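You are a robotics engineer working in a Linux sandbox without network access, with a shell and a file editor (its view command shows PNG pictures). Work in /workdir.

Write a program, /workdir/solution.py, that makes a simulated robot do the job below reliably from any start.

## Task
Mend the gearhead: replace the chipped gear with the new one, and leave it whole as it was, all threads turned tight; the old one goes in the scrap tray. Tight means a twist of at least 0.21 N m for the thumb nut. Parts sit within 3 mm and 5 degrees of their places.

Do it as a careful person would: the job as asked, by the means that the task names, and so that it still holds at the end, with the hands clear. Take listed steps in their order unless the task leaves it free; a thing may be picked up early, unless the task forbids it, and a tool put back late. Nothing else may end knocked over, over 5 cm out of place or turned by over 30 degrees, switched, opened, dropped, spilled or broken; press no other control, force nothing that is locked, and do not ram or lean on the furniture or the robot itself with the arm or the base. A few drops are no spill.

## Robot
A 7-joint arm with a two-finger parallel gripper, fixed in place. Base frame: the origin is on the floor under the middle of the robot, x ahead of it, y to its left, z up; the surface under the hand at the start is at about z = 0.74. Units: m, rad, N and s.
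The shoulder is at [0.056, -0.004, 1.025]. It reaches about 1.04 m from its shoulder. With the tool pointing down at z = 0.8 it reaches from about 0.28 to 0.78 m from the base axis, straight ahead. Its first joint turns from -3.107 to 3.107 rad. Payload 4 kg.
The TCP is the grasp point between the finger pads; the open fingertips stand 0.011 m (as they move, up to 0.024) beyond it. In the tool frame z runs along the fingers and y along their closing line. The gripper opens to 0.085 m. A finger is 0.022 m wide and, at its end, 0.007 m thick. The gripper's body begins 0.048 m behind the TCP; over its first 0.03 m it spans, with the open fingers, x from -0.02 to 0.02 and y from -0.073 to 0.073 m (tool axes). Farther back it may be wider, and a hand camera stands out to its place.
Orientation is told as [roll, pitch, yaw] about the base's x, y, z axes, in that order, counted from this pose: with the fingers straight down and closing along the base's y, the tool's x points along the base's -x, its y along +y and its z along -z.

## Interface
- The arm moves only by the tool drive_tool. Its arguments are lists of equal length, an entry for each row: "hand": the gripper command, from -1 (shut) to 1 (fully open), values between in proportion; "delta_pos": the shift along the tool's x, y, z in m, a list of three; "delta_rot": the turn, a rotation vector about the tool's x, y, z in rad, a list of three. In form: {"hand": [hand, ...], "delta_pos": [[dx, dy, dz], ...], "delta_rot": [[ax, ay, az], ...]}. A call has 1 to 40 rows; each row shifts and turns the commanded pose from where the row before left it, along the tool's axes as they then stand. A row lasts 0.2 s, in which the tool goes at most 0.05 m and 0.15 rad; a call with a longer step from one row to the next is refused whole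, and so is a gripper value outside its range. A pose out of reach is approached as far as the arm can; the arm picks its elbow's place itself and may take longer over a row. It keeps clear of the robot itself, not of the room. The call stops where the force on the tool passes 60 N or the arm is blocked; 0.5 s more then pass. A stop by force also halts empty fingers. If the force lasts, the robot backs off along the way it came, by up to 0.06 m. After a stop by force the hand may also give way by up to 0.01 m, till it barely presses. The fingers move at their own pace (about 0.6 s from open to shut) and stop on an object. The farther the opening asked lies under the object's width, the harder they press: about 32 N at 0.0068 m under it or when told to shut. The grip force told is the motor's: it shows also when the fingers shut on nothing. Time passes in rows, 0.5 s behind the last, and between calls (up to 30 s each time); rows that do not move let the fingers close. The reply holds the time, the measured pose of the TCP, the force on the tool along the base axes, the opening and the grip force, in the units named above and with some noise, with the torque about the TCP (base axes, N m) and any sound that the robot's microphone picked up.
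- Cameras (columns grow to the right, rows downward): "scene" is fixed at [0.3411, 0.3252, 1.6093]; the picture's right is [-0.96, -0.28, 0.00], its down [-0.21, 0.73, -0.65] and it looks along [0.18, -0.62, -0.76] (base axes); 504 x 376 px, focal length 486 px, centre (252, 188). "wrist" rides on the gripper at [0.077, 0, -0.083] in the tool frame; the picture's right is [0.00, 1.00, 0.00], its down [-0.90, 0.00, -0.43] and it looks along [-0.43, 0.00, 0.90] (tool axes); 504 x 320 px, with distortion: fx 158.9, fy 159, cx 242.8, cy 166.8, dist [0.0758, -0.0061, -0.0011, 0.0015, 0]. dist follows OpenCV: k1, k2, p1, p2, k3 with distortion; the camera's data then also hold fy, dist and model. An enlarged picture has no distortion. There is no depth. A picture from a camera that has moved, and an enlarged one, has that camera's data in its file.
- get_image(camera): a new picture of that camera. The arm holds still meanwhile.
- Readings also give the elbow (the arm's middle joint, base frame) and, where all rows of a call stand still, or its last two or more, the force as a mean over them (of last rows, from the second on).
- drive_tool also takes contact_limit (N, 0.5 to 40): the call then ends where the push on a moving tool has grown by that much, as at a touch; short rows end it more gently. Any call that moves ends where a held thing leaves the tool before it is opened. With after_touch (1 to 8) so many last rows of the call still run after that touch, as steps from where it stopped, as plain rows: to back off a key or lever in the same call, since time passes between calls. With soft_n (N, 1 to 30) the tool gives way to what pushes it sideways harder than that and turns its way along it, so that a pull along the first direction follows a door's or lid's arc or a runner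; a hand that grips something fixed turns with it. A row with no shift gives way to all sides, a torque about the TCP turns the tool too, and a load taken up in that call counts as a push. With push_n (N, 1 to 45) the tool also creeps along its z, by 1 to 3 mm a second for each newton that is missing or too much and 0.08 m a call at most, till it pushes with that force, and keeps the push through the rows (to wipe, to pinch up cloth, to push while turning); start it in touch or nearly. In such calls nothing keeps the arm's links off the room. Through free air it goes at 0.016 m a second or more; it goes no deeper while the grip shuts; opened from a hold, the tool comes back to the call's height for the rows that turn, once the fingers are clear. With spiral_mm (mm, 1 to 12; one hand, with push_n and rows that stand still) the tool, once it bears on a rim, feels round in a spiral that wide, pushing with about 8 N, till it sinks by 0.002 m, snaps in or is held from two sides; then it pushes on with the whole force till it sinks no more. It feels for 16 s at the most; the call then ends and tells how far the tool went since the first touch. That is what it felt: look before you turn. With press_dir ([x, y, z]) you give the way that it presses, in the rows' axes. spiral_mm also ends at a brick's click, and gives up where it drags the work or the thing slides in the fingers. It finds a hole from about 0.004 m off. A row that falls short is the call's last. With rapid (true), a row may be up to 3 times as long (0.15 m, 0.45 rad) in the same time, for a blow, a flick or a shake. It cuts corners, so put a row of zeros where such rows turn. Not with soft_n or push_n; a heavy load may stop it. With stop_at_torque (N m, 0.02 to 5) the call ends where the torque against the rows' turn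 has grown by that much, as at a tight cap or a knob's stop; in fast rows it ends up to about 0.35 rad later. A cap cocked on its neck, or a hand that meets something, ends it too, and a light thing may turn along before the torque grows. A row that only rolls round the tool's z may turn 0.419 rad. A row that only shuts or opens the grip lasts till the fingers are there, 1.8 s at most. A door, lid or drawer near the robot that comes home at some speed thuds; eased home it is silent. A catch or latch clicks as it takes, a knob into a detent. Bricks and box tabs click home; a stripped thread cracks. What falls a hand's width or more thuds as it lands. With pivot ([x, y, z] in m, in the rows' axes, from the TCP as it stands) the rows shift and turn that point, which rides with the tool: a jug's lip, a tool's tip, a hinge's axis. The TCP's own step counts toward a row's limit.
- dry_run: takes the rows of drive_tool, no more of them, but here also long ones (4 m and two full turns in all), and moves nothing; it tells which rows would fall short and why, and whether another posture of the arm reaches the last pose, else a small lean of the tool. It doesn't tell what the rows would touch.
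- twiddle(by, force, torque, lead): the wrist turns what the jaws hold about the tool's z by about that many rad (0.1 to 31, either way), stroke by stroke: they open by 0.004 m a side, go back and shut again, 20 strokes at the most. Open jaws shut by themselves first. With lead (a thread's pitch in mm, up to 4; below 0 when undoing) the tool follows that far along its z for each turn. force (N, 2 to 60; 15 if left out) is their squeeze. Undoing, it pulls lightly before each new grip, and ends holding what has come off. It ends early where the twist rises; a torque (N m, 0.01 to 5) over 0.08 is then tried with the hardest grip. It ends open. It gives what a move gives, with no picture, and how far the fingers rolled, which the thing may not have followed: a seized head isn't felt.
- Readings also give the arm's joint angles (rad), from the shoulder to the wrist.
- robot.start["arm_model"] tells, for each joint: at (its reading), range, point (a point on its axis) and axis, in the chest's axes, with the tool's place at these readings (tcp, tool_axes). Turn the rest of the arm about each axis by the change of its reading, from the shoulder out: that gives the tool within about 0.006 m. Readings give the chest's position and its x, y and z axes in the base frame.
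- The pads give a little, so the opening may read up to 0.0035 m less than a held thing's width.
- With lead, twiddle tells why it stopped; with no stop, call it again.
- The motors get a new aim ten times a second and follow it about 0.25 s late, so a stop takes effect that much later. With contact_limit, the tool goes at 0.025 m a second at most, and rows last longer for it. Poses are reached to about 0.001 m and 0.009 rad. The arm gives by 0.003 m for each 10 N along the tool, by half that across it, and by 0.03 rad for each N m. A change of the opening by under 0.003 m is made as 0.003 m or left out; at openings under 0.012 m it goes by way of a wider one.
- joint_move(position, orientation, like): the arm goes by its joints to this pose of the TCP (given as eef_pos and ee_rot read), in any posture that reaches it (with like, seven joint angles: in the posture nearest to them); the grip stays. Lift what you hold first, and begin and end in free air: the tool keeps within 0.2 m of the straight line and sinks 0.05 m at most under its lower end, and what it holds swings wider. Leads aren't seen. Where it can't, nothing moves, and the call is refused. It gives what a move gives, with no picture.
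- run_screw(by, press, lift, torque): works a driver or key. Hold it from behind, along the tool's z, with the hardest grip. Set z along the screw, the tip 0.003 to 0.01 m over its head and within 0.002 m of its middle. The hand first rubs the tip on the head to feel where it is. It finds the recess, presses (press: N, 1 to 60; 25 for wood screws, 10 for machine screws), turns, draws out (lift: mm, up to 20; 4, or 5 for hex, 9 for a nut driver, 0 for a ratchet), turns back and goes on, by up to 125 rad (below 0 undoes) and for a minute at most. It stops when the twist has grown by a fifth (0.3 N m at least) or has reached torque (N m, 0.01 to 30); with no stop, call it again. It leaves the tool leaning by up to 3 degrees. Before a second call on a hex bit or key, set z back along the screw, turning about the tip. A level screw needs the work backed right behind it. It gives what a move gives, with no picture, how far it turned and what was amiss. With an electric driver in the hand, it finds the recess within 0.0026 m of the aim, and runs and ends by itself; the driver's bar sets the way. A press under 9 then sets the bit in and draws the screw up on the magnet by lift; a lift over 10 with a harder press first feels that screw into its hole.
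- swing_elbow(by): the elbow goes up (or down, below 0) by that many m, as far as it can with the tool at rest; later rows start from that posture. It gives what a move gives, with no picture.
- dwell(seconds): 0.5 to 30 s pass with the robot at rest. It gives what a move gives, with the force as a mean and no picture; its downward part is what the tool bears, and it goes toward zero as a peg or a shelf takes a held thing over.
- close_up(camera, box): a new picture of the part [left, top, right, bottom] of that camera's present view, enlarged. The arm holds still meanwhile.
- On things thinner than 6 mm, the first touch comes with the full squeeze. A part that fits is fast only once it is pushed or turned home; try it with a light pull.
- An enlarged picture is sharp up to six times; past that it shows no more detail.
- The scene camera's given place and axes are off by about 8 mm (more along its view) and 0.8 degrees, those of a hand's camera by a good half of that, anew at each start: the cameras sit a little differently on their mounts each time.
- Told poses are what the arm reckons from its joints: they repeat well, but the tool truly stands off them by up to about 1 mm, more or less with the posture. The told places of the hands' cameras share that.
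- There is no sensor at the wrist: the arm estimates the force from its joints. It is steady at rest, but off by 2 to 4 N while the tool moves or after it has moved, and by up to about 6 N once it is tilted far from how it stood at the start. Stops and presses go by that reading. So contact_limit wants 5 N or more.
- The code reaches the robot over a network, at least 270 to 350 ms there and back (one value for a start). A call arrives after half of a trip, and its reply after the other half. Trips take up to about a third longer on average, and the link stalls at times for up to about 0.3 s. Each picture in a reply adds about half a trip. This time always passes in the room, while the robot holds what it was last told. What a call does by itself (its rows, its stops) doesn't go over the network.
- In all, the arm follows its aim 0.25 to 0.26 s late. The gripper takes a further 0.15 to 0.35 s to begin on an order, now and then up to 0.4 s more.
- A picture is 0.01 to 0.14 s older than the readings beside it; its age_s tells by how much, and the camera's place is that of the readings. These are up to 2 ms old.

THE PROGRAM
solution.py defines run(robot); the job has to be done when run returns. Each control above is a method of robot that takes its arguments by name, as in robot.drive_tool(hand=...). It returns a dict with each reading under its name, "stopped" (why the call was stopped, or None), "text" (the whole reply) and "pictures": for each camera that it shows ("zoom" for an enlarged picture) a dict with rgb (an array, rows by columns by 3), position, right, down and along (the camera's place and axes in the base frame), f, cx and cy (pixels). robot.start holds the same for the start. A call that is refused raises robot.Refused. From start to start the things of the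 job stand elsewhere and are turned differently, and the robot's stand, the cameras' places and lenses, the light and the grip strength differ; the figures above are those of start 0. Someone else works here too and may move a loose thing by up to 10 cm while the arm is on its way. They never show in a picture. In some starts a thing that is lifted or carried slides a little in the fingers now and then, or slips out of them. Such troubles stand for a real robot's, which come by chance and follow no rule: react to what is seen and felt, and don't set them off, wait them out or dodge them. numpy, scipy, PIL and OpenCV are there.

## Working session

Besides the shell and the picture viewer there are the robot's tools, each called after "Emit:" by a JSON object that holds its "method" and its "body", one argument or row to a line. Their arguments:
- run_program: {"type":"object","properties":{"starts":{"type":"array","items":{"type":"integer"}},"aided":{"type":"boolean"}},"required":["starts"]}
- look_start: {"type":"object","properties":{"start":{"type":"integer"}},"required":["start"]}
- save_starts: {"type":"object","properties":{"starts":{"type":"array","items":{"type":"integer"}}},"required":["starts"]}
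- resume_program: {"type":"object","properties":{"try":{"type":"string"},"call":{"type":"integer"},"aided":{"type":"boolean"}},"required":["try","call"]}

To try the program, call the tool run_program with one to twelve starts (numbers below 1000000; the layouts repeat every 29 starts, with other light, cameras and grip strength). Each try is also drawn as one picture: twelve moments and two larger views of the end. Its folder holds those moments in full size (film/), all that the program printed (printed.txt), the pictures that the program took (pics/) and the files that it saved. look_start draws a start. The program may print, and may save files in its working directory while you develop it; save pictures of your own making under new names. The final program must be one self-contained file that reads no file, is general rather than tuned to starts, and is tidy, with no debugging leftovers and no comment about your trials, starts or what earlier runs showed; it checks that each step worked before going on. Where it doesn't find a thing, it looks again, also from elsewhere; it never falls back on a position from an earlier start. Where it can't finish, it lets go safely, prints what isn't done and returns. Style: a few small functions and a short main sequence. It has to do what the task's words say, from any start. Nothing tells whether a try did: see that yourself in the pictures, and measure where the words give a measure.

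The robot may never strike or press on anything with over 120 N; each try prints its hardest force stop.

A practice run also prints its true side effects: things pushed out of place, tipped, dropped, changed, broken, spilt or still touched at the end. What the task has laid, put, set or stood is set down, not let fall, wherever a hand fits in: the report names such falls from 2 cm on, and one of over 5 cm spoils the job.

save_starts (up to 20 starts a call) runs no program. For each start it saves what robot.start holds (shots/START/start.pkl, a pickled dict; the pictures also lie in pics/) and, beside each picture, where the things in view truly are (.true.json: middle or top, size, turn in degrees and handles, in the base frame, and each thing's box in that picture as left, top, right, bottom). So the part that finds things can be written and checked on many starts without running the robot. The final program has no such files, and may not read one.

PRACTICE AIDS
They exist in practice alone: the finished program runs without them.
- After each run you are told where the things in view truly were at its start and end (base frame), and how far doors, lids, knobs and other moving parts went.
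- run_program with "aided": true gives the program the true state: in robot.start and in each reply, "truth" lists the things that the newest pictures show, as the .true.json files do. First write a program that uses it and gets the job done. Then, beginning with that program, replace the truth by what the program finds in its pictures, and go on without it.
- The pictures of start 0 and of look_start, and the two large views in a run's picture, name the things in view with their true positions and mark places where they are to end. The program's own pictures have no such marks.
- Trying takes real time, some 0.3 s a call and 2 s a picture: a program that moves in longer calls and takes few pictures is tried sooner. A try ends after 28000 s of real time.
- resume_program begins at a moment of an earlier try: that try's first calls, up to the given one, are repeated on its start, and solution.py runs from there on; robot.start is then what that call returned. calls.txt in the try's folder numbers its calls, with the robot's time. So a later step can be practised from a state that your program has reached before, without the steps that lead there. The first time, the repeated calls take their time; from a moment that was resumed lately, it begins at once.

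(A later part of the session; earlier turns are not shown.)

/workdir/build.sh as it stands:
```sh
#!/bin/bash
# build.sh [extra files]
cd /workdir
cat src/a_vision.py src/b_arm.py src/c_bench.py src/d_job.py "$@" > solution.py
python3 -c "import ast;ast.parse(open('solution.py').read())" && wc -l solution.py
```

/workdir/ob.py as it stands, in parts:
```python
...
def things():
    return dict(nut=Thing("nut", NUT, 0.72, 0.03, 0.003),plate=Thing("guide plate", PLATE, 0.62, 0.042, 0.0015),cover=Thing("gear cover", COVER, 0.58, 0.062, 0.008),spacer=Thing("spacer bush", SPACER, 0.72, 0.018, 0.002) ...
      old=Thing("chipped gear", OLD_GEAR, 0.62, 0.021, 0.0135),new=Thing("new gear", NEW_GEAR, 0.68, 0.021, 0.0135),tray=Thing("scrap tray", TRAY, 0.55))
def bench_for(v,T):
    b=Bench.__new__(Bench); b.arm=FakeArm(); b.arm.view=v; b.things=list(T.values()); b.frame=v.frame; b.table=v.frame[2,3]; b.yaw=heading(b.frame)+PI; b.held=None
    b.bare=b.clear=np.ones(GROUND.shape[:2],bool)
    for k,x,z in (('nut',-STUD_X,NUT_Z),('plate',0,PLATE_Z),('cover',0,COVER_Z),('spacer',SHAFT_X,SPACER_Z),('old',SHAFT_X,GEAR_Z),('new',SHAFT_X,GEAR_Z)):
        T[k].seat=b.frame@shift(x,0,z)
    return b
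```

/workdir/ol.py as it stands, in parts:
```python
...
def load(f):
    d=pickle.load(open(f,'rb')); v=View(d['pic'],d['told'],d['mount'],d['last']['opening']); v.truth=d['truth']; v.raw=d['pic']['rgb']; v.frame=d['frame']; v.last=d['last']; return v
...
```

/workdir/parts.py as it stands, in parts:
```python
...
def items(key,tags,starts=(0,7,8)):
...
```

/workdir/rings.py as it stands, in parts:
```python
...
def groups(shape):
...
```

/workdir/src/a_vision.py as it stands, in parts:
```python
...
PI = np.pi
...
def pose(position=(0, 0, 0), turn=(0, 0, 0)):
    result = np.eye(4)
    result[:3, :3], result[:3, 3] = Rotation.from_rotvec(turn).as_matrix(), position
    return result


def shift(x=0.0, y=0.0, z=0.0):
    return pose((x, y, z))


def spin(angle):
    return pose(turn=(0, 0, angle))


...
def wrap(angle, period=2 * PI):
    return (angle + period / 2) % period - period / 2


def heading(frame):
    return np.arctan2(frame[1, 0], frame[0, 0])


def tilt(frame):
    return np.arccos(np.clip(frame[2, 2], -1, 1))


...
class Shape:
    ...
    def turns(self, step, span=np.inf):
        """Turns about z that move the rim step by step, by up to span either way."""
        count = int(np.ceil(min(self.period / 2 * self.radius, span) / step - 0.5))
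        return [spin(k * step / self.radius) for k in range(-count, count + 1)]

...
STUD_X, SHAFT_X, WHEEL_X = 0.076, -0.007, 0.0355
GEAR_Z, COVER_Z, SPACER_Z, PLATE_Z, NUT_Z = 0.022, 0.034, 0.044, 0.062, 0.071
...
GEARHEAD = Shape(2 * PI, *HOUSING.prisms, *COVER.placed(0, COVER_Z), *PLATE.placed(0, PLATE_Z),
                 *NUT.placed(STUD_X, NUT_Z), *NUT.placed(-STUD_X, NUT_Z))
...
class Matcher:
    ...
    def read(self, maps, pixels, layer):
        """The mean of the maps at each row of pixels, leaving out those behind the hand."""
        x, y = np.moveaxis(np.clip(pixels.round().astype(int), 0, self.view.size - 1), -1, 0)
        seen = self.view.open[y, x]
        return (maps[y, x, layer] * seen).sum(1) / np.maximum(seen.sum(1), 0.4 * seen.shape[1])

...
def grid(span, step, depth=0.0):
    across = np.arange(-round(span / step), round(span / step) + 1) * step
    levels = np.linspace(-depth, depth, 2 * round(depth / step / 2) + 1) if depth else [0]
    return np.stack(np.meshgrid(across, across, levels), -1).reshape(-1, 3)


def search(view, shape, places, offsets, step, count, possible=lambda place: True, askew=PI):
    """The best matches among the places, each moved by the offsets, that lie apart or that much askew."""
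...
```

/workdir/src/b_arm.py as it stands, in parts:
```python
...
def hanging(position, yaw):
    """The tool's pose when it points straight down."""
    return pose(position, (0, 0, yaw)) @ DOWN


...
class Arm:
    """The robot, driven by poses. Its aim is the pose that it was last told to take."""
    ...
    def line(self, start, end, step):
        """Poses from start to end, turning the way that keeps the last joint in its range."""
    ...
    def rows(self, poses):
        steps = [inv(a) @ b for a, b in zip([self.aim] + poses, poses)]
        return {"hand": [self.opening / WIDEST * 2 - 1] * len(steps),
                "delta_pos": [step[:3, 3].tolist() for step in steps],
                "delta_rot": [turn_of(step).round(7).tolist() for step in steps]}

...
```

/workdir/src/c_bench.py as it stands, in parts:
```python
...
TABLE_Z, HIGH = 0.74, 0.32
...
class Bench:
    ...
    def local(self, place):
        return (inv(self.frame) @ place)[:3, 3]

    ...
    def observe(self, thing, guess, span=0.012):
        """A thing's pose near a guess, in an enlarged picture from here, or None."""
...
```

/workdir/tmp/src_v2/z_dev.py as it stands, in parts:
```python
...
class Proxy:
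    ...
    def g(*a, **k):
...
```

```bash
cd /workdir && cat src/d_job.py; cat src/z_dev.py; cat src/x_drop.py
```

```text
# ---------------------------------------------------------------- handling

ATTEMPTS = 10
PITCH, THREAD, STROKE, TORQUE = 0.00125, 0.007, 4.2, 0.35


def reach_for(bench, grip):
    """Bring the open fingers to a grip. Tells whether they met something on the way."""
    bench.arm.opening, before = grip.opening, grip.tool @ shift(z=-0.02)
    bench.failed.append(grip.tool)
    bench.travel(before)
    return bench.arm.follow([before, grip.tool], 0.004, contact_limit=9)


def hold(bench, part, place):
    bench.held, bench.in_hand, bench.failed = part, inv(bench.arm.tool) @ place, []


def pick(bench, part):
    """Shut the fingers on a part, and see how it sits in them."""
    if reach_for(bench, bench.grip_on(part)):
        raise Trouble("the fingers met something on the way to it")
    clasp(bench, part)
    place = bench.observe(part, part.place)
    if place is None:
        raise Trouble("it is not in the fingers as it should be")
    hold(bench, part, place)


def clasp(bench, part):
    if abs(bench.arm.grip(0) - part.width) > 0.005:
        raise Trouble("the fingers missed it")


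def righted(in_hand):
    """A held part's pose when the tool leans as far as it can to bring it upright."""
    hung = DOWN @ in_hand
    axis = np.cross(hung[:3, 2], (0, 0, 1))
    angle = min(tilt(hung), 1.0 if hung[0, 2] < 0.3 else 0.5)
    result = pose(turn=axis / max(norm(axis), 1e-9) * angle) @ hung
    return spin(-heading(result)) @ result


def pinches(arm, part):
    """Grips on a part that lies askew; those cost least that let it be set down most nearly upright."""
    shape, body = part.shape, apply(part.place, part.shape.blocks[0])
    axis = part.place[:3, 0 if shape.long else 2]
    middle, yaw = body.mean(0), np.arctan2(axis[1], axis[0])
    if shape.long:
        middle -= 0.035 * axis
        body -= np.outer((body - middle) @ axis, axis)
        roll = wrap(np.arctan2(part.place[2, 1], part.place[2, 2]), PI / 2)
        turns = [pose(turn=(0, 0, yaw)) @ pose(turn=(lean, 0, 0)) @ spin(end) @ DOWN
                 for lean in (0, roll, roll - np.copysign(PI / 2, roll)) for end in (0, PI) if abs(lean) < 0.9]
    else:
        turns = [hanging((0, 0, 0), yaw + side) @ pose(turn=(0, -lean, 0)) for lean in (0, 0.3, 0.55)
                 for side in np.arange(0, 2 * PI, PI / 12 if abs(axis[2]) > 0.95 else PI / 2)]
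    for turn, (bite, cost) in product(turns, ((0.014, 0), (0.009, 0.5), (0.005, 1.5))):
        tool = arm.leaned(shift(*middle) @ turn, middle, 0.08)
        _, y, z = apply(inv(tool), body).T
        touch = max(z[side * y > (side * y).max() - 0.0015].min() for side in (1, -1))
        tool = tool @ shift(z=touch + bite - fingertip(np.ptp(y)))
        cost += 8 * tilt(righted(inv(tool) @ part.place))
        yield from (Grip(tool, min(np.ptp(y) + gap, WIDEST), cost + 0.01 / gap) for gap in (0.016, 0.008))


def pinch(bench, part):
    """Take a part that lies askew. It may turn as the fingers shut."""
    arm = bench.arm
    if reach_for(bench, bench.easiest(pinches(arm, part), part)):
        arm.lift(0.002)
    if arm.grip(0) < 0.004:
        raise Trouble("the fingers missed it")
    place = bench.observe(part, part.place)
    hold(bench, part, part.place if place is None else place)


def check_grip(bench):
    """See whether the held part has slid in the fingers, and note how it sits now."""
    part, tool = bench.held, bench.arm.tool
    expected = tool @ bench.in_hand
    view = bench.arm.look_at(part.shape, expected, 0.01)
    agreement, place = refine(view, part.shape, expected, LEVEL)
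    if agreement < part.sure or apart(place, expected) > 0.0008:
        agreement, place = fit(view, part.shape, [expected], 0.012, 0.012)
    if agreement < part.sure:
        raise Trouble("it has shifted too far in the fingers")
    bench.in_hand = inv(tool) @ place


def carry(bench, targets):
    """Bring the held part over the easiest of these places. Gives the place that it chose."""
    arm = bench.arm
    tools = [arm.leaned(target @ inv(bench.in_hand), target[:3, 3], 0.05) for target in targets]
    tool = bench.easiest(Grip(tool, min(arm.reading["opening"] + 0.02, WIDEST)) for tool in tools).tool
    exit_y = np.copysign(EXIT_Y, bench.local(arm.aim)[1] + bench.local(tool)[1] - 0.02)
    stops = [shift(*bench.frame[:3, 1] * (exit_y - bench.local(at)[1])) @ at
             for at in (arm.aim, tool) if bench.on_gearhead(at) and apart(arm.aim, tool) > 0.03]
    bench.travel(*stops, tool)
    return tool @ bench.in_hand


def height_over(bench, target):
    """How high the held part's lowest point is over a target."""
    points = apply(bench.arm.tool @ bench.in_hand, bench.held.shape.points)
    return points[:, 2].min() - target[2, 3]


def lower(bench, target, slack=0.0025):
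    """Lower the held part till it touches. Tells whether that is at the target's height."""
    bench.arm.lift(-height_over(bench, target) - 0.008, 0.002, contact_limit=7)
    return height_over(bench, target) < slack


def release(bench):
    part, bench.held = bench.held, None
    part.place = bench.arm.tool @ bench.in_hand
    bench.arm.grip(min(bench.arm.reading["opening"] + 0.02, WIDEST))


def turned(part, place):
    """A place, at each of the turns that are as good as one another for this part."""
    return [place @ spin(angle) for angle in np.arange(0, 2 * PI, part.shape.period or PI / 12)]


def put(bench, spots):
    """Set the held part down on the easiest of these spots, and draw the hand back. Tells if it did."""
    rest = bench.held.shape.resting(righted(bench.in_hand))
    carry(bench, [spot @ rest for spot in spots])
    slack = 0.007 + 0.015 * np.sin(tilt(bench.arm.aim @ DOWN))
    if not (lower(bench, spots[0], slack) or lower(bench, spots[0], slack)):
        return False
    release(bench)
    bench.arm.follow([bench.arm.aim @ shift(z=-0.03)], 0.01)
    return True


def set_down(bench):
    """Set the held part on a free piece of the table."""
    part, tried = bench.held, []
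    for spot in bench.free_spots(part):
        if len(tried) < 3 and all(apart(spot, other) > 0.08 for other in tried):
            tried.append(spot)
            if put(bench, turned(part, spot) + [spot @ spin(PI)]):
                return
    raise Trouble("there is no room for it on the table")


def work_in(bench, attempt):
    """Press a part that is held up, twisting it to and fro or feeling round for its pins."""
    arm, shape = bench.arm, bench.held.shape
    twist = shape.period / 2 if shape.period < 1 else 0.0015 / shape.radius
    if attempt % 2:
        arm.drive([arm.aim] * 2, push_n=9, spiral_mm=3)
    else:
        arm.drive([arm.aim @ spin(twist * np.sin(k * PI / 8)) for k in range(17)], push_n=9)


def insert(bench, seat):
    """Put the held part over its pins and down into its seat."""
    seat = carry(bench, turned(bench.held, seat))
    for attempt in range(4):
        if attempt % 2 == 0:
            bench.travel(seat @ inv(bench.in_hand))
            check_grip(bench)
            bench.travel(seat @ inv(bench.in_hand))
            if lower(bench, seat):
                return release(bench)
        work_in(bench, attempt)
        if lower(bench, seat):
            return release(bench)
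    raise Trouble("it does not go into its seat")


def take_nut(bench, nut, height, joint):
    """Grip a nut on its stud, with the wrist wound back to this angle for a stroke."""
    arm = bench.arm
    tool = nut.seat @ hanging((0, 0, height + nut.tips + fingertip(nut.width)), 0)
    tool = arm.wound(tool, joint, joint)
    if apart(arm.aim, tool) < 0.004 and arm.aim[2, 3] < tool[2, 3] + 0.015:
        arm.grip(nut.width + 0.012)
        arm.roll(arm.reading["joint angles"][6] - joint)
        arm.follow([tool])
    else:
        arm.opening = nut.opening
        bench.travel(tool)
        if arm.follow([tool], 0.005, contact_limit=9):
            raise Trouble("the fingers met something on the way to it")
    clasp(bench, nut)


def comes_off(arm):
    """Pull lightly at what the fingers hold."""
    start = arm.tool
    if arm.lift(0.009, 0.0015, contact_limit=7) or arm.tool[2, 3] < start[2, 3] + 0.005:
        arm.follow([start])
        return False
    return True


def unscrew(bench, nut):
    """Undo a nut stroke by stroke, and keep hold of it when it comes off."""
    arm, height = bench.arm, nut.place[2, 3] - nut.seat[2, 3]
    for _ in range(14):
        take_nut(bench, nut, height, -STROKE / 2)
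        arm.roll(-STROKE)
        height = min(height + PITCH * STROKE / (2 * PI), THREAD)
        nut.place = nut.seat @ shift(z=height)
        in_hand = inv(arm.tool) @ nut.place
        if height > THREAD - 0.0015 and comes_off(arm):
            return hold(bench, nut, arm.tool @ in_hand)
    raise Trouble("it does not come off")


def screw_down(bench, nut):
    """Run a nut down its stud, and tighten it till it stands the torque without turning."""
    arm, height = bench.arm, min(nut.place[2, 3] - nut.seat[2, 3], THREAD)
    caught = False
    for _ in range(12):
        take_nut(bench, nut, height, STROKE / 2)
        if caught and height < 0.0018:
            break
        arm.lift(-0.0015)
        arm.roll(STROKE, stop_at_torque=TORQUE)
        if caught or not comes_off(arm):
            caught, height = True, height - PITCH * STROKE / (2 * PI)
        else:
            arm.lift(-0.012, 0.0015, contact_limit=7)
    for _ in range(6):
        arm.reading = arm.robot.twiddle(by=20, force=30, lead=PITCH * 1000, torque=TORQUE)
        arm.aim, nut.place = arm.tool, nut.seat
        if "rose to the torque" in (arm.reading["stopped"] or "") and arm.reading["fingers rolled"] < 0.1:
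            return arm.grip(nut.opening)
    raise Trouble("it does not come tight")


def holding(bench):
    return bench.held and not bench.arm.slipped and bench.arm.reading["opening"] > 0.004


def let_go(bench):
    """Empty the hand safely, whatever it was doing."""
    arm = bench.arm
    if holding(bench):
        with suppress(Trouble):
            set_down(bench)
    if holding(bench):
        with suppress(Trouble):
            lower(bench, bench.frame)
            release(bench)
    opening = arm.reading["opening"]
    if bench.held:
        part, bench.held = bench.held, None
        fallen = at_height(arm.tool @ bench.in_hand, bench.table)
        part.place, opening = part.seat if apart(fallen, part.seat) < 0.015 else fallen, part.width
    arm.grip(min(opening + 0.012, WIDEST))
    arm.slipped = False
    bench.survey()


# ---------------------------------------------------------------- the job

def persist(bench, part, done, act):
    """Find a part and act on it, again and again till it is seen to be as it should."""
    for _ in range(ATTEMPTS):
        try:
            bench.locate(part)
            if done():
                return
            if part.fell:
                pinch(bench, part)
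                set_down(bench)
            else:
                act()
        except (Trouble, bench.arm.robot.Refused) as trouble:
            print(f"The {part.name}: {trouble}.")
            part.fell = True
            let_go(bench)
    raise Trouble(f"the {part.name} would not go where it should")


def note_seat(bench, part):
    """Take the place of a part, as it sits in the gearhead, for its seat."""
    if not bench.inspect(part, part.seat) or not part.seated():
        part.place = part.seat
    part.seat = part.place


def take(bench, part):
    if part.shape is NUT and part.seated(THREAD + 0.004):
        unscrew(bench, part)
    else:
        pick(bench, part)


def set_aside(bench, part):
    def done():
        return tilt(part.place) < 0.01 and part.place[2, 3] < bench.table + 0.001

    def act():
        take(bench, part)
        set_down(bench)

    note_seat(bench, part)
    persist(bench, part, done, act)


def scrap(bench, gear, tray):
    def done():
        bench.locate(tray)
        return (np.abs((inv(tray.place) @ gear.place)[:3, 3]) < (0.05, 0.035, 0.025)).all()

    def act():
        bench.locate(gear)
        pick(bench, gear)
        if not put(bench, turned(gear, tray.place @ shift(z=TRAY_FLOOR))):
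            raise Trouble("it does not reach the floor of the tray")

    note_seat(bench, gear)
    persist(bench, gear, done, act)


def fit_part(bench, part):
    def act():
        pick(bench, part)
        insert(bench, part.seat)

    persist(bench, part, part.seated, act)


def fit_nut(bench, nut):
    tightened = []

    def act():
        tightened.clear()
        if not nut.seated(THREAD + 0.004):
            pick(bench, nut)
            insert(bench, nut.seat @ shift(z=THREAD))
        screw_down(bench, nut)
        tightened.append(nut)

    persist(bench, nut, lambda: tightened and nut.seated(), act)


def mend(arm, to_do):
    """Do the job, striking each step off the list when it is done."""
    nuts = [Thing(f"{side} thumb nut", NUT, 0.72, 0.03, 0.003) for side in ("left", "right")]
    plate = Thing("guide plate", PLATE, 0.62, 0.042, 0.0015)
    cover = Thing("gear cover", COVER, 0.58, 0.062, 0.008)
    spacer = Thing("spacer bush", SPACER, 0.72, 0.018, 0.002)
    old = Thing("chipped gear", OLD_GEAR, 0.62, 0.021, 0.0135)
    new = Thing("new gear", NEW_GEAR, 0.68, 0.021, 0.0135)
    tray = Thing("scrap tray", TRAY, 0.55)
    bench = Bench(arm, [*nuts, plate, cover, spacer, old, new, tray])
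    for part, x, z in ((nuts[0], -STUD_X, NUT_Z), (nuts[1], STUD_X, NUT_Z), (plate, 0, PLATE_Z),
                       (cover, 0, COVER_Z), (spacer, SHAFT_X, SPACER_Z), (old, SHAFT_X, GEAR_Z)):
        part.place = part.seat = bench.frame @ shift(x, 0, z)
    bench.survey()
    bench.locate(tray)
    bench.locate(new)
    for part in (*nuts, plate, cover, spacer):
        set_aside(bench, part)
    to_do.pop(0)
    scrap(bench, old, tray)
    to_do.pop(0)
    new.seat = old.seat
    for part in (new, spacer, cover, plate):
        fit_part(bench, part)
    to_do.pop(0)
    for nut in reversed(nuts):
        fit_nut(bench, nut)
    to_do.pop(0)


def run(robot):
    arm = Arm(robot)
    to_do = ["take the gearhead apart", "put the chipped gear in the scrap tray",
             "build the gearhead up with the new gear", "tighten the thumb nuts"]
    try:
        mend(arm, to_do)
        print("The gearhead is mended.")
    except (Trouble, Lost, robot.Refused) as trouble:
        print(f"Stopped: {trouble}. Not done: {'; '.join(to_do)}.")
    with suppress(Trouble, robot.Refused):
        arm.lift(max(TABLE_Z + 0.2 - arm.aim[2, 3], 0))


# ---------------------------------------------------------------- dev logging
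import pickle, time, traceback, sys
_LOG = open("log.txt", "w", buffering=1)
_S = dict(n=0, truth=[], pic=None, reading=None, t=0, bench=None, npic=0)
np.set_printoptions(precision=4, suppress=True, linewidth=200)


def L(*a):
    print(*a, file=_LOG)


def P(place):
    if place is None:
        return "None"
    return "[%.4f %.4f %.4f] yaw %.1f tilt %.1f" % (*place[:3, 3], np.degrees(heading(place)), np.degrees(tilt(place)))


class Proxy:
    def __init__(self, robot):
        self._r, self.start, self.Refused = robot, robot.start, robot.Refused
        _S["reading"] = robot.start

    def __getattr__(self, name):
        def call(**k):
            try:
                r = getattr(self._r, name)(**k)
            except self._r.Refused as e:
                L("  REFUSED", name, e)
                raise
            _S["n"] += 1
            if name == "twiddle":
                L("   keys", [a for a in r], r.get("fingers rolled"))
                if "fingers rolled" not in r and "fingers rolled: " in r["text"]:
                    r["fingers rolled"] = float(r["text"].split("fingers rolled: ")[1].split()[0])
            if "eef_pos" in r:
                _S["reading"] = r
                opts = {a: b for a, b in k.items() if a not in ("hand", "delta_pos", "delta_rot")}
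                extra = [l for l in r["text"].split("\n") if not l.startswith(("t:", "eef_pos", "ee_rot", "contact_force", "moment", "opening", "grip_force", "joint angles", "elbow", "chest", "joints allow", "mean force", "stopped"))]
                L("  #%d" % _S["n"], name[:5], len(k.get("hand", [])), "t", r["t"], r["eef_pos"], r["ee_rot"], "F", r["contact_force"], "o", r["opening"], "g", r["grip_force"], "j7", r["joint angles"][-1], opts or "", (r["stopped"] or "")[:120], extra or "")
            if r.get("pictures"):
                _S["truth"], _S["npic"] = r.get("truth") or [], _S["n"]
                _S["pic"] = pic = list(r["pictures"].values())[0]
                b = _S["bench"]
                pickle.dump(dict(pic=pic, last={a: v for a, v in _S["reading"].items() if a != "pictures"}, truth=_S["truth"],
                                 mount=_S["arm"].mount, told=_S["arm"].told_mount, frame=b and b.frame), open("p%04d.pkl" % _S["n"], "wb"))
                L("  #%d" % _S["n"], name, k.get("box"))
            return r
        return call


def overlay(view, shape, place, txt):
    im = _S["pic"]["rgb"].copy()
    t = Trace(view, shape, place, 0.0008)
    for p, o in zip(view.pixels(apply(place, t.points)), t.agrees(place)):
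        cv2.circle(im, tuple((np.clip(p, -999, 999) * 16).astype(int).tolist()), 16, (0, 255, 0) if o else (255, 0, 255), -1, 16, 4)
    cv2.putText(im, "%d %s" % (_S["npic"], txt), (3, 16), 0, 0.55, (0, 0, 255), 2)
    cv2.imwrite("o%04d.png" % _S["npic"], im[..., ::-1])


_NAMES = {id(NUT): "thumb nut", id(SPACER): "spacer bush", id(NEW_GEAR): "new gear", id(OLD_GEAR): "chipped gear", id(PLATE): "guide plate", id(COVER): "gear cover", id(TRAY): "scrap tray", id(GEARHEAD): "gear cover"}


def truth_of(shape, place):
    ts = [t for t in _S["truth"] if t["name"] == _NAMES[id(shape)]]
    if not ts:
        return ""
    t = min(ts, key=lambda t: norm(np.array(t.get("centre", t.get("top")))[:2] - place[:2, 3]))
    c = np.array(t.get("centre", t.get("top")))
    return "| truth %s foot %s yaw %s tilt %s err %s" % (c[:2], t.get("foot_top_z", [0])[0], t["yaw"], t.get("tilt"), ((place[:2, 3] - c[:2]) * 1000).round(1))


_fit = fit


def fit(view, shape, guesses, span, depth, give=FREE):
    t = time.process_time()
    q, place = _fit(view, shape, guesses, span, depth, give)
    L("   FIT", _NAMES[id(shape)], "%.2f" % q, P(place), truth_of(shape, place), "cpu %.1f" % (time.process_time() - t))
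    if _S.get("best", (0, 0))[0] != _S["npic"] or q > _S["best"][1]:
        _S["best"] = _S["npic"], q
        overlay(view, shape, place, "%s %.2f" % (_NAMES[id(shape)], q))
    return q, place


def traced(owner, name, show=None):
    f = owner[name] if isinstance(owner, dict) else getattr(owner, name)

    def g(*a, **k):
        L(">", name, *[x.name for x in a if isinstance(x, Thing)], "t", _S["reading"]["t"], "call", _S["n"])
        try:
            r = f(*a, **k)
        except Trouble as e:
            L("<", name, "TROUBLE", e)
            raise
        if show:
            L("<", name, show(r, *a))
        return r
    if isinstance(owner, dict):
        owner[name] = g
    else:
        setattr(owner, name, g)


def _held(r, bench, *a):
    place = bench.arm.tool @ bench.in_hand
    return "in hand " + P(DOWN @ bench.in_hand) + " at " + P(place) + " " + truth_of(bench.held.shape, place)


for _n in "take_nut set_down insert unscrew screw_down let_go set_aside scrap fit_part fit_nut work_in release note_seat".split():
    if _n in globals():
        traced(globals(), _n)
traced(globals(), "pick", _held)
traced(globals(), "check_grip", _held)
traced(globals(), "carry", lambda r, *a: P(r))
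traced(globals(), "pinch", _held)
traced(globals(), "put", lambda r, *a: r)
traced(globals(), "lower", lambda r, b, t, *a: "%s over %.4f" % (r, height_over(b, t)))
traced(globals(), "comes_off", lambda r, *a: r)
traced(globals(), "find_gearhead", lambda r, *a: P(r) + truth_of(GEARHEAD, r))
traced(globals(), "calibrate", lambda r, *a: "%.2f %s %s mount %s %s" % (r[0], P(r[1]), truth_of(GEARHEAD, r[1]), (inv(a[2]) @ r[2])[:3, 3] * 1000, turn_of(inv(a[2]) @ r[2]) * 1000))
traced(globals(), "measure_gearhead", lambda r, *a: P(r))
traced(Bench, "observe", lambda r, b, t, *a: P(r) + (truth_of(t.shape, r) if r is not None else ""))
traced(Bench, "locate")
traced(Bench, "guesses", lambda r, *a: [P(p) for p in r])


def _surveyed(r, b):
    im = np.dstack([b.bare * 120, b.clear * 120, np.clip((b.relief(0) - b.table) * 2500, 0, 255)]).astype(np.uint8)
    cv2.imwrite("s%04d.png" % _S["n"], im[::-1])
    for t in _S["truth"]:
        if "centre" in t and t["name"] not in ("leaflet", "dressing wheel", "drive pinion"):
            L("   TRUTH", t["name"], b.local(shift(*t["centre"])), "yaw", t["yaw"], "tilt", t.get("tilt"), t.get("foot_top_z"))
    L("   hand at", b.local(b.arm.tool))
    return b.bare.sum()


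traced(Bench, "survey", _surveyed)
_init, _ainit = Bench.__init__, Arm.__init__


def _binit(self, *a):
    _init(self, *a)
    _S["bench"] = self


def _arminit(self, *a):
    _S["arm"] = self
    _ainit(self, *a)


Bench.__init__, Arm.__init__ = _binit, _arminit
_run = run


_let_go = let_go


def let_go(bench):
    if bench.held:
        L("LETGO", bench.held.name, "slipped", bench.arm.slipped, "local", bench.local(bench.arm.tool @ bench.in_hand))
    _let_go(bench)


def run(robot):
    try:
        _run(Proxy(robot))
    except Exception:
        L(traceback.format_exc())
        print(traceback.format_exc()[-1200:])
    print("t", _S["reading"]["t"], "calls", _S["n"], "cpu %.0f" % time.process_time())


# ---------------------------------------------------------------- dev: dropped parts
_drive = Arm.drive
_D = dict(done=set(), phase=0, rng=None, lateral=0.13, vertical=0.006)


def _dropping(self, poses, **options):
    b = _S["bench"]
    if b and b.held and "push_n" not in options and (b.held.name, _D["phase"]) not in _D["done"] and self.opening == 0:
        _D["rng"] = rng = _D["rng"] or np.random.default_rng(int(abs(b.frame[0, 3]) * 1e7) + SEED)
        for k, (a, p) in enumerate(zip([self.aim] + poses, poses)):
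            x, y, z = b.local(p @ b.in_hand)
            if abs(x) < 0.13 and abs(y) < 0.08 and p[2, 3] > 0 and (p @ b.in_hand)[2, 3] > b.held.seat[2, 3] + 0.008 and k < 36:
                if rng.random() < (_D["lateral"] if apart(a, p) > 0.004 else _D["vertical"]):
                    _D["done"].add((b.held.name, _D["phase"]))
                    batch = poses[:k + 2]
                    steps = [inv(a) @ c for a, c in zip([self.aim] + batch, batch)]
                    wide = min(self.reading["opening"] + 0.008, WIDEST)
                    L("DROP", b.held.name, "at", np.array([x, y, z]), "call", _S["n"])
                    self.reading = self.robot.drive_tool(
                        hand=[-1 if n < max(k - 1, 0) else wide / WIDEST * 2 - 1 for n in range(len(steps))],
                        delta_pos=[s[:3, 3].tolist() for s in steps], delta_rot=[turn_of(s).round(7).tolist() for s in steps])
                    self.aim, self.opening, self.slipped = self.tool, wide, True
                    raise Trouble("DROPPED")
    return _drive(self, poses, **options)


Arm.drive = _dropping
_fit_part = fit_part


def fit_part(bench, part):
    _D["phase"] = 1
    _fit_part(bench, part)


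def fit_nut(bench, nut):
    def act():
        pick(bench, nut)
        insert(bench, nut.seat @ shift(z=THREAD))

    persist(bench, nut, lambda: nut.seated(THREAD + 0.004), act)


_guesses = Bench.guesses


def _few_guesses(self, thing, area):
    _D["looks"] = _D.get("looks", 0) + 1
    if _D["looks"] > (5 if thing.fell else 12):
        raise Lost("dev: gave up on " + thing.name)
    return _guesses(self, thing, area)


_locate = Bench.locate


def _counted(self, thing):
    _D["looks"] = 0
    return _locate(self, thing)


Bench.guesses, Bench.locate = _few_guesses, _counted
SEED = 0
```

```bash
cd /workdir && cat ol.py ob.py t1.py t2.py t3.py coll.py; cat lg.sh; ls tmp; ls runs | tail -30
```

```text
import sys,glob,pickle,time,re
exec(open('src/a_vision.py').read())
from pm import tile
np.set_printoptions(precision=4,suppress=True,linewidth=200)
def load(f):
    d=pickle.load(open(f,'rb')); v=View(d['pic'],d['told'],d['mount'],d['last']['opening']); v.truth=d['truth']; v.raw=d['pic']['rgb']; v.frame=d['frame']; v.last=d['last']; return v
def draw(v,shape,place,txt=''):
    im=v.raw.copy(); t=Trace(v,shape,place,0.0008); ok=t.agrees(place)
    for p,o in zip(v.pixels(apply(place,t.points)),ok): cv2.circle(im,tuple((np.clip(p,-999,999)*16).astype(int).tolist()),16,(0,255,0) if o else (255,0,255),-1,16,4)
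    cv2.putText(im,txt,(3,16),0,0.55,(0,0,255),2); return im
def P(place): return "[%.4f %.4f %.4f] yaw %.1f tilt %.1f" % (*place[:3, 3], np.degrees(heading(place)), np.degrees(tilt(place)))
def fits(run,name):
    n=None
    for l in open(run+'/log.txt'):
        m=re.match(r'\s+#(\d+) close_up',l)
        if m: n=int(m[1])
        m=re.match(r'\s+FIT '+name+r' ([\d.]+) \[(\S+) (\S+) (\S+)\] yaw (\S+)',l)
        if m: yield run+'/p%04d.pkl'%n,float(m[1]),pose([float(m[i]) for i in(2,3,4)],(0,0,np.radians(float(m[5]))))
# offline bench
exec(open('ol.py').read())
exec(open('src/b_arm.py').read()); exec(open('src/c_bench.py').read()); exec(open('src/d_job.py').read())
class FakeArm:
    def look(self,*a): return self.view
    def look_at(self,*a): return self.view
def things():
    return dict(nut=Thing("nut", NUT, 0.72, 0.03, 0.003),plate=Thing("guide plate", PLATE, 0.62, 0.042, 0.0015),cover=Thing("gear cover", COVER, 0.58, 0.062, 0.008),spacer=Thing("spacer bush", SPACER, 0.72, 0.018, 0.002),
      old=Thing("chipped gear", OLD_GEAR, 0.62, 0.021, 0.0135),new=Thing("new gear", NEW_GEAR, 0.68, 0.021, 0.0135),tray=Thing("scrap tray", TRAY, 0.55))
def bench_for(v,T):
    b=Bench.__new__(Bench); b.arm=FakeArm(); b.arm.view=v; b.things=list(T.values()); b.frame=v.frame; b.table=v.frame[2,3]; b.yaw=heading(b.frame)+PI; b.held=None
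    b.bare=b.clear=np.ones(GROUND.shape[:2],bool)
    for k,x,z in (('nut',-STUD_X,NUT_Z),('plate',0,PLATE_Z),('cover',0,COVER_Z),('spacer',SHAFT_X,SPACER_Z),('old',SHAFT_X,GEAR_Z),('new',SHAFT_X,GEAR_Z)):
        T[k].seat=b.frame@shift(x,0,z)
    return b
exec(open('ob.py').read())
ims=[]
for f in ('p0308','p0313'):
    v=load('runs/011_start58/%s.pkl'%f); T=things(); b=bench_for(v,T); T['cover'].place=T['cover'].seat
    p=T['plate']; p.fell=True
    t=time.time(); print(len(PLATE.tumbles()),time.time()-t)
    t=time.time(); gs=b.guesses(p,v.frame@shift(0.002,0,0)@spin(PI/2)); print('guesses',time.time()-t,[P(g) for g in gs])
    for g in gs[:3]:
        t=time.time(); r=b.observe(p,g,0.02); print(time.time()-t, r is not None and P(r))
        ims.append(draw(v,PLATE,g if r is None else r,str(r is not None)))
tile(ims,3,0.8)
exec(open('ob.py').read())
ims=[]
for f in ('p0046','p0088'):
    v=load('runs/011_start62/%s.pkl'%f); T=things(); b=bench_for(v,T); T['cover'].place=T['cover'].seat
    tr=[t for t in v.truth if t['name']=='new gear']; print(tr)
    p=T['new']; c=tr[0]['centre']
    t=time.time(); gs=b.guesses(p,shift(c[0]+0.02,c[1]-0.03,b.table)); print('guesses',time.time()-t,[P(g) for g in gs])
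    for g in gs[:3]:
        t=time.time(); r=b.observe(p,g,0.02); print(time.time()-t, r is not None and P(r))
        ims.append(draw(v,p.shape,g if r is None else r,str(r is not None)))
tile(ims,3,0.8)
exec(open('ob.py').read())
from multiprocessing import Pool
SH={'thumb nut':NUT,'spacer bush':SPACER,'new gear':NEW_GEAR,'chipped gear':OLD_GEAR,'guide plate':PLATE,'gear cover':COVER,'scrap tray':TRAY}
obs=pickle.load(open('tmp/obs12.pkl','rb'))
def one(o):
    v=load(o['f']); sh=SH[o['name']]
    q,x,y,z,yaw,tl=max(o['fits'])
    guess=shift(x,y,z)
    ts=[t for t in v.truth if t['name']==o['name']]
    near=[t for t in ts if norm(np.array(t['centre'])-guess[:3,3])<0.035]
    if near: guess=shift(*(np.array(near[0]['centre'])+(0.004,-0.005,0.004)-sh.middle))
    t=time.time(); q2,p=fit_tumbled(v,sh,guess,0.016,lambda p:True); t=time.time()-t
    txt='%s %s old %.2f new %.2f tilt %.0f true %s err %s  %.0fs'%(o['f'][14:-4],o['name'][-6:],q,q2,np.degrees(tilt(p)),near[0]['tilt'] if near else None, ((sh.centre(p)-near[0]['centre'])*1000).round() if near else '',t)
    return txt,draw(v,sh,p,'%s %.2f %.0f/%s'%(o['f'][14:-4],q2,np.degrees(tilt(p)),near[0]['tilt'] if near else None))
sel=[]
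seen=set()
for o in obs:
    if o['name']=='scrap tray' or not o['fits'] or max(f[5] for f in o['fits'])<15: continue
    d=pickle.load(open(o['f'],'rb')); key=(o['f'][:16],o['name'],tuple(np.round(d['last']['eef_pos'],2)),tuple(np.round(max(o['fits'])[1:3],1)))
    if key in seen: continue
    seen.add(key); sel.append(o)
print(len(sel))
if len(sys.argv)>1: sel=[o for o in sel if re.search(sys.argv[1],o['f']+o['name'])]
with Pool(2) as p: R=p.map(one,sel,1)
for r in R: print(r[0])
pickle.dump(R,open('tmp/t3.pkl','wb'))
# collect observe calls of a batch: picture, thing, guess-ish, truth
import sys,glob,re,pickle
out=[]
for run in sorted(glob.glob(sys.argv[1])):
    L=open(run+'/log.txt').read().split('\n'); n=None
    for i,l in enumerate(L):
        m=re.match(r'> observe (?:left |right )?(.*) t \S+ call (\d+)',l)
        if m: name,n,F=m[1],int(m[2])+1,[]
        m=re.match(r'\s+FIT .*? ([\d.]+) \[(\S+) (\S+) (\S+)\] yaw (\S+) tilt (\S+)',l)
        if m and n: F.append([float(x) for x in m.groups()])
        if l.startswith('< observe') and n:
            out.append(dict(f=run+'/p%04d.pkl'%n,name=name,fits=F,ok='None' not in l[:15],line=l)); n=None
pickle.dump(out,open(sys.argv[2],'wb')); print(len(out))
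#!/bin/bash
# lg.sh run from to
sed -n "$2,$3p" runs/$1/log.txt | grep -v "FIT\|close_up\|TRUTH\|^> observe\|^< survey\|^> survey\|hand at" | sed 's/; the commanded.*//; s/ F \[[^]]*\]//' | cut -c1-${4:-190}
a.png
b.png
c.png
cal0.pkl
cal12.pkl
cal7.pkl
cal8.pkl
m0.pkl
m12.pkl
m7.pkl
m8.pkl
obs11.pkl
obs12.pkl
src_v1
src_v2
t3.pkl
009_start2
009_start5
010_start29
010_start31
010_start34
010_start41
011_start58
011_start59
011_start60
011_start61
011_start62
011_start64
011_start65
011_start66
011_start67
011_start68
011_start69
011_start71
012_start87
012_start88
012_start89
012_start90
012_start91
012_start92
012_start93
012_start94
012_start95
012_start96
012_start97
012_start98
```

```bash
cd /workdir && cat > t7.py <<'EOF'
exec(open('ob.py').read())
from multiprocessing import Pool
import collections
KEY={'thumb nut':'nut','spacer bush':'spacer','new gear':'new','chipped gear':'old','guide plate':'plate','gear cover':'cover','scrap tray':'tray'}
obs=[o for o in pickle.load(open('tmp/obs11.pkl','rb')) if o['ok']]
rng=np.random.default_rng(0)
obs=[obs[i] for i in rng.permutation(len(obs))[:int(sys.argv[1])]]
def one(a):
    i,o=a
    v=load(o['f']); T=things(); b=bench_for(v,T); th=T[KEY[o['name']]]
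    m=re.match(r'< observe \[(\S+) (\S+) (\S+)\] yaw (\S+) tilt (\S+)',o['line']); x,y,z,yaw,tl=map(float,m.groups())
    if o['name']=='thumb nut' and b.local(shift(x,y,z))[0]>0: th.seat=b.frame@shift(STUD_X,0,NUT_Z)
    r=np.random.default_rng(i)
    old=pose((x,y,z),(0,0,np.radians(yaw)))
    guess=shift(*r.normal(0,0.002,3)*(1,1,.5))@old
    Q=[]; global fit
    def spy(*a,**k):
        q=fit0(*a,**k); Q.append(q[0]); return q
    fit=spy
    p=b.observe(th,guess)
    return o['f'],o['name'],max(f[0] for f in o['fits']),max(Q),tl,None if p is None else (p[:3,3]-old[:3,3])*1000, None if p is None else np.degrees(tilt(p))
fit0=fit
with Pool(2) as p: R=p.map(one,list(enumerate(obs)),4)
by=collections.defaultdict(list)
for r in R:
    by[r[1]].append(r)
    if r[5] is None or norm(r[5][:2])>0.5 or abs(r[5][2])>1.0: print(r)
for n,rs in by.items(): print(n,len(rs),'old min/mean %.2f %.2f new %.2f %.2f'%(min(r[2] for r in rs),np.mean([r[2] for r in rs]),min(r[3] for r in rs),np.mean([r[3] for r in rs])))
EOF
export OMP_NUM_THREADS=1; time python3 t7.py 300
```

```text
multiprocessing.pool.RemoteTraceback: 
"""
Traceback (most recent call last):
  File "/workdir/t7.py", line 11, in one
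    m=re.match(r'< observe \[(\S+) (\S+) (\S+)\] yaw (\S+) tilt (\S+)',o['line']); x,y,z,yaw,tl=map(float,m.groups())
                                                                                   ^^^^^^^^^^^^
ValueError: could not convert string to float: '0.0|'
"""

The above exception was the direct cause of the following exception:

Traceback (most recent call last):
  File "/workdir/t7.py", line 23, in <module>
    with Pool(2) as p: R=p.map(one,list(enumerate(obs)),4)
                         ~~~~~^^^^^^^^^^^^^^^^^^^^^^^^^^^^
ValueError: could not convert string to float: '0.0|'

real	0m2.641s
user	0m2.978s
sys	0m0.664s
```

```bash
cd /workdir && sed -i 's/tilt (\\S+)'"'"',o/tilt ([\\d.]+)'"'"',o/' t7.py && export OMP_NUM_THREADS=1; time python3 t7.py 400
```

```text
('runs/011_start61/p0024.pkl', 'new gear', 0.8, np.float64(0.7843137254901961), 0.3, array([-0.4747, -0.6737,  1.3237]), np.float64(0.4150087270975709))
('runs/011_start69/p0225.pkl', 'chipped gear', 0.85, np.float64(0.8506493506493507), 0.9, array([-0.388 ,  1.1497, -4.6943]), np.float64(1.4787793334710982e-06))
thumb nut 90 old min/mean 0.82 0.98 new 0.84 0.98
guide plate 60 old min/mean 0.79 0.89 new 0.79 0.90
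chipped gear 43 old min/mean 0.76 0.81 new 0.76 0.81
spacer bush 50 old min/mean 0.86 0.97 new 0.84 0.97
gear cover 62 old min/mean 0.67 0.83 new 0.68 0.83
new gear 62 old min/mean 0.80 0.97 new 0.78 0.97
scrap tray 33 old min/mean 0.64 0.77 new 0.63 0.77
real	2m24.378s
user	4m28.512s
sys	0m13.648s
```

```bash
cd /workdir && export OMP_NUM_THREADS=1; (time python3 t1.py; cp tmp/a.png tmp/b.png; python3 t2.py) 2>&1 | cut -c1-400; head -20 runs/011_start58/log.txt | cut -c1-220
```

```text
2464 0.07859921455383301
guesses 78.84838151931763 ['[0.5417 -0.1812 0.8142] yaw 91.6 tilt 54.5', '[0.5286 -0.0968 0.8360] yaw 97.4 tilt 39.4']
10.251539468765259 False
12.232505798339844 False
2464 0.07614445686340332
guesses 53.81525921821594 ['[0.5427 -0.1813 0.8096] yaw 97.4 tilt 36.9', '[0.5357 -0.0911 0.8096] yaw 91.6 tilt 36.9']
9.592196226119995 [0.5383 -0.1800 0.8188] yaw -85.5 tilt 41.4
7.586318731307983 False

real	2m53.430s
user	2m43.480s
sys	0m9.894s
[{'name': 'new gear', 'centre': [0.203, -0.376, 0.751], 'size': [0.044, 0.044, 0.022], 'yaw': -140.0, 'tilt': 0, 'foot_top_z': [0.74, 0.762]}]
guesses 0.18594574928283691 ['[0.2020 -0.3790 0.7391] yaw -7.7 tilt 0.0', '[0.1900 -0.3850 0.7391] yaw 0.0 tilt 0.0', '[0.1900 -0.3700 0.7391] yaw 0.0 tilt 0.0']
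0.5005314350128174 [0.2027 -0.3770 0.7391] yaw -5.0 tilt 0.0
0.46463680267333984 [0.2027 -0.3770 0.7391] yaw -5.0 tilt 0.0
0.5317909717559814 [0.2027 -0.3770 0.7391] yaw -5.0 tilt 0.0
[{'name': 'new gear', 'centre': [0.203, -0.376, 0.751], 'size': [0.044, 0.044, 0.022], 'yaw': -140.0, 'tilt': 0, 'foot_top_z': [0.74, 0.762]}]
guesses 0.22411108016967773 ['[0.2020 -0.3790 0.7391] yaw -7.7 tilt 0.0', '[0.1900 -0.3880 0.7391] yaw 7.7 tilt 0.0', '[0.1900 -0.3730 0.7391] yaw 0.0 tilt 0.0']
0.6280865669250488 [0.2026 -0.3771 0.7391] yaw -5.1 tilt 0.0
0.5265600681304932 [0.2026 -0.3771 0.7391] yaw 17.4 tilt 0.0
0.6022205352783203 [0.2026 -0.3771 0.7391] yaw -5.1 tilt 0.0
> find_gearhead t 0.0 call 0
  #1 drive 1 t 0.9 [0.4519, -0.0859, 1.0856] [0.0, -0.002, 0.0] F [0.4, 0.0, 0.4] o 0.0851 g 0.2 j7 -2.852   
  #2 close_up [0, 0, 504, 320]
  #3 drive 10 t 8.0 [0.5225, -0.1764, 1.0601] [0.005, -0.002, 1.246] F [-0.5, 0.0, 0.8] o 0.0851 g 0.1 j7 -1.477   
  #4 close_up [115, 35, 355, 188]
   FIT gear cover 0.88 [0.5314 -0.1855 0.7460] yaw -89.7 tilt 0.9 | truth [ 0.53 -0.18] foot 0.774 yaw -90.0 tilt 0 err [ 1.4 -5.5] cpu 1.7
< find_gearhead [0.5314 -0.1855 0.7400] yaw -89.7 tilt 0.0| truth [ 0.53 -0.18] foot 0.774 yaw -90.0 tilt 0 err [ 1.4 -5.5]
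> measure_gearhead t 8.0 call 4
  #5 drive 4 t 11.8 [0.5213, -0.0961, 0.9096] [0.0, 0.0, 1.574] F [-0.8, 0.3, 1.0] o 0.0851 g 0.0 j7 -1.33   
  #6 close_up [97, 0, 363, 169]
  #7 drive 4 t 14.0 [0.522, -0.2557, 0.8996] [0.002, -0.005, 1.574] F [-1.3, 0.9, 1.0] o 0.0851 g 0.1 j7 -1.023   
  #8 close_up [111, 111, 358, 268]
  #9 drive 7 t 16.6 [0.5215, -0.1853, 0.8895] [-0.003, -0.004, 0.775] F [-0.2, 0.8, -0.3] o 0.0851 g 0.1 j7 -1.836   
  #10 close_up [90, 55, 366, 230]
  #11 drive 19 t 21.7 [0.5211, -0.1858, 0.8897] [0.004, -0.002, -3.136] F [-0.8, 1.5, 0.2] o 0.0851 g 0.1 j7 0.183   
  #12 close_up [141, 78, 340, 205]
  #13 drive 13 t 25.6 [0.5218, -0.1862, 0.8895] [0.0, -0.007, -1.567] F [-0.6, 0.9, -1.2] o 0.0851 g 0.0 j7 1.51   
  #14 close_up [96, 43, 404, 238]
> calibrate t 25.6 call 14
   FIT gear cover 0.72 [0.5310 -0.1857 0.7457] yaw -89.7 tilt 1.1 | truth [ 0.53 -0.18] foot 0.774 yaw -90.0 tilt 0 err [ 1.  -5.7] cpu 0.4
```

View /workdir/tmp/b.png

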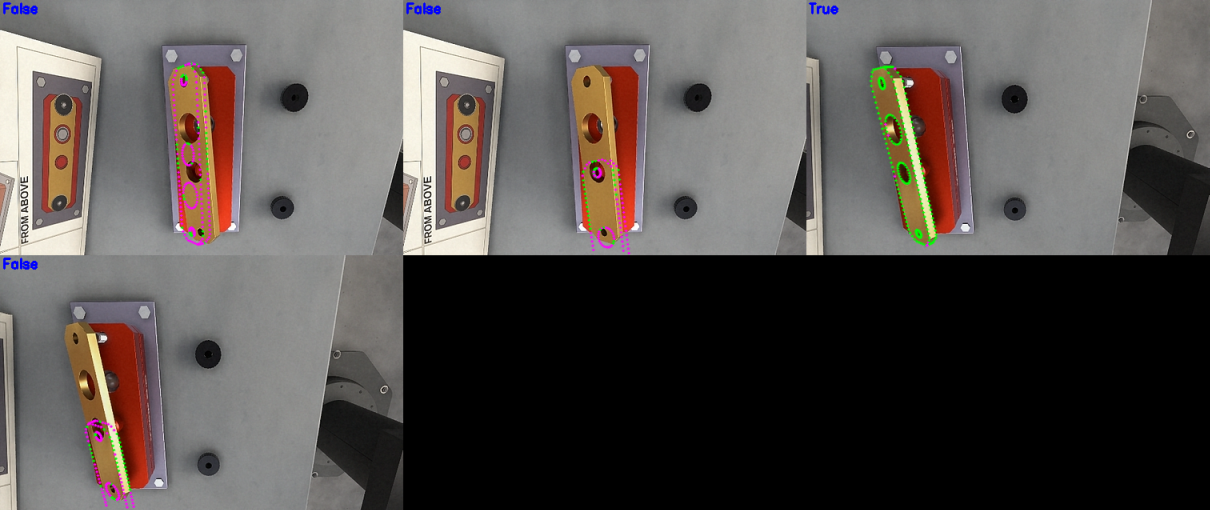

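```bash
cd /workdir && cat > t8.py <<'EOF'
exec(open('ob.py').read())
from multiprocessing import Pool
def one(run):
    v=load(run+'/p0002.pkl')
    m=re.search(r'< measure_gearhead \[(\S+) (\S+) (\S+)\] yaw (\S+)',open(run+'/log.txt').read()); x,y,z,yaw=map(float,m.groups())
    t=time.time()
    middle=shift(*v.tool[:2,3],TABLE_Z)
    gs=search(v,GEARHEAD,[middle@t_ for t_ in GEARHEAD.turns(0.01)],grid(0.5,0.01),0.01,2)
    v2=load(run+'/p0004.pkl')
    q=fit(v2,GEARHEAD,[gs[0],gs[0]@spin(PI)],0.03,0.012) if gs else None
    return run,[(round(norm(g[:2,3]-(x,y))*1000),round(np.degrees(wrap(heading(g)-np.radians(yaw))))) for g in gs],q and (round(q[0],2),round(np.degrees(wrap(heading(q[1])-np.radians(yaw))))),round(time.time()-t)
with Pool(2) as p:
    for r in p.map(one,sorted(glob.glob('runs/01[12]_*'))): print(r)
EOF
export OMP_NUM_THREADS=1; time python3 t8.py
cat > tmp/dry.py <<'EOF'


def run(robot):
    arm = Arm(robot)
    for tool in (hanging((0.5, -0.2, 0.8), 0), hanging((1.0, -0.2, 0.8), 0), hanging((0.3, -0.1, 0.8), 0) @ pose(turn=(0.9, 0, 0)), hanging((0.3, -0.1, 0.8), 0) @ pose(turn=(-0.9, 0, 0)),hanging((0.3, -0.1, 0.8), 0) @ pose(turn=(0, 0.9, 0)),hanging((0.3, -0.1, 0.8), 0) @ pose(turn=(0, -0.9, 0)), hanging((0.5, -0.2, 0.8), 2), hanging((0.5, -0.2, 0.8), -2)):
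        way = arm.line(arm.aim, shift(z=0.035) @ tool, 0.1)[::-3][::-1] + [tool]
        r = robot.dry_run(**arm.rows(way))
        print(len(way), {k: v for k, v in r.items() if k != "pictures"})
EOF
./build.sh tmp/dry.py
```

```text
('runs/011_start58', [(10, 0), (459, -118)], (np.float64(0.88), 0), 7)
('runs/011_start59', [(7, -3), (202, 168)], (np.float64(0.89), 0), 7)
('runs/011_start60', [(8, 0), (207, 166)], (np.float64(0.8), 0), 8)
('runs/011_start61', [(16, 2), (137, 16)], (np.float64(0.78), 0), 8)
('runs/011_start62', [(9, 2), (196, 26)], (np.float64(0.9), 0), 7)
('runs/011_start64', [(5, 0), (193, -132)], (np.float64(0.92), 0), 6)
('runs/011_start65', [(15, 2), (151, 16)], (np.float64(0.76), 0), 9)
('runs/011_start66', [(8, 2), (70, -54)], (np.float64(0.88), 0), 8)
('runs/011_start67', [(1, -3), (128, -125)], (np.float64(0.88), 0), 9)
('runs/011_start68', [(5, 4), (144, 4)], (np.float64(0.87), 0), 8)
('runs/011_start69', [(3, 2), (298, 173)], (np.float64(0.85), 0), 6)
('runs/011_start71', [(2, 2), (306, 149)], (np.float64(0.87), 0), 7)
('runs/012_start87', [(6, 0), (164, 142)], (np.float64(0.89), 0), 5)
('runs/012_start88', [(7, 2), (84, -68)], (np.float64(0.85), 0), 7)
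('runs/012_start89', [(3, 0), (394, 62)], (np.float64(0.87), 0), 7)
('runs/012_start90', [(6, -8), (123, 11)], (np.float64(0.87), 0), 8)
('runs/012_start91', [(4, -3), (512, 159)], (np.float64(0.9), 0), 8)
('runs/012_start92', [(14, -3), (111, -22)], (np.float64(0.89), 0), 10)
('runs/012_start93', [(9, 0), (298, 80)], (np.float64(0.9), 0), 9)
('runs/012_start94', [(4, 2), (167, 16)], (np.float64(0.86), 0), 7)
('runs/012_start95', [(8, 2), (141, 145)], (np.float64(0.78), 0), 7)
('runs/012_start96', [(10, -3), (136, -159)], (np.float64(0.9), 0), 8)
('runs/012_start97', [(9, 0), (597, -86)], (np.float64(0.88), 0), 8)
('runs/012_start98', [(7, 2), (392, -7)], (np.float64(0.89), 0), 6)
1330 solution.py
real	1m35.321s
user	2m56.020s
sys	0m1.744s
```

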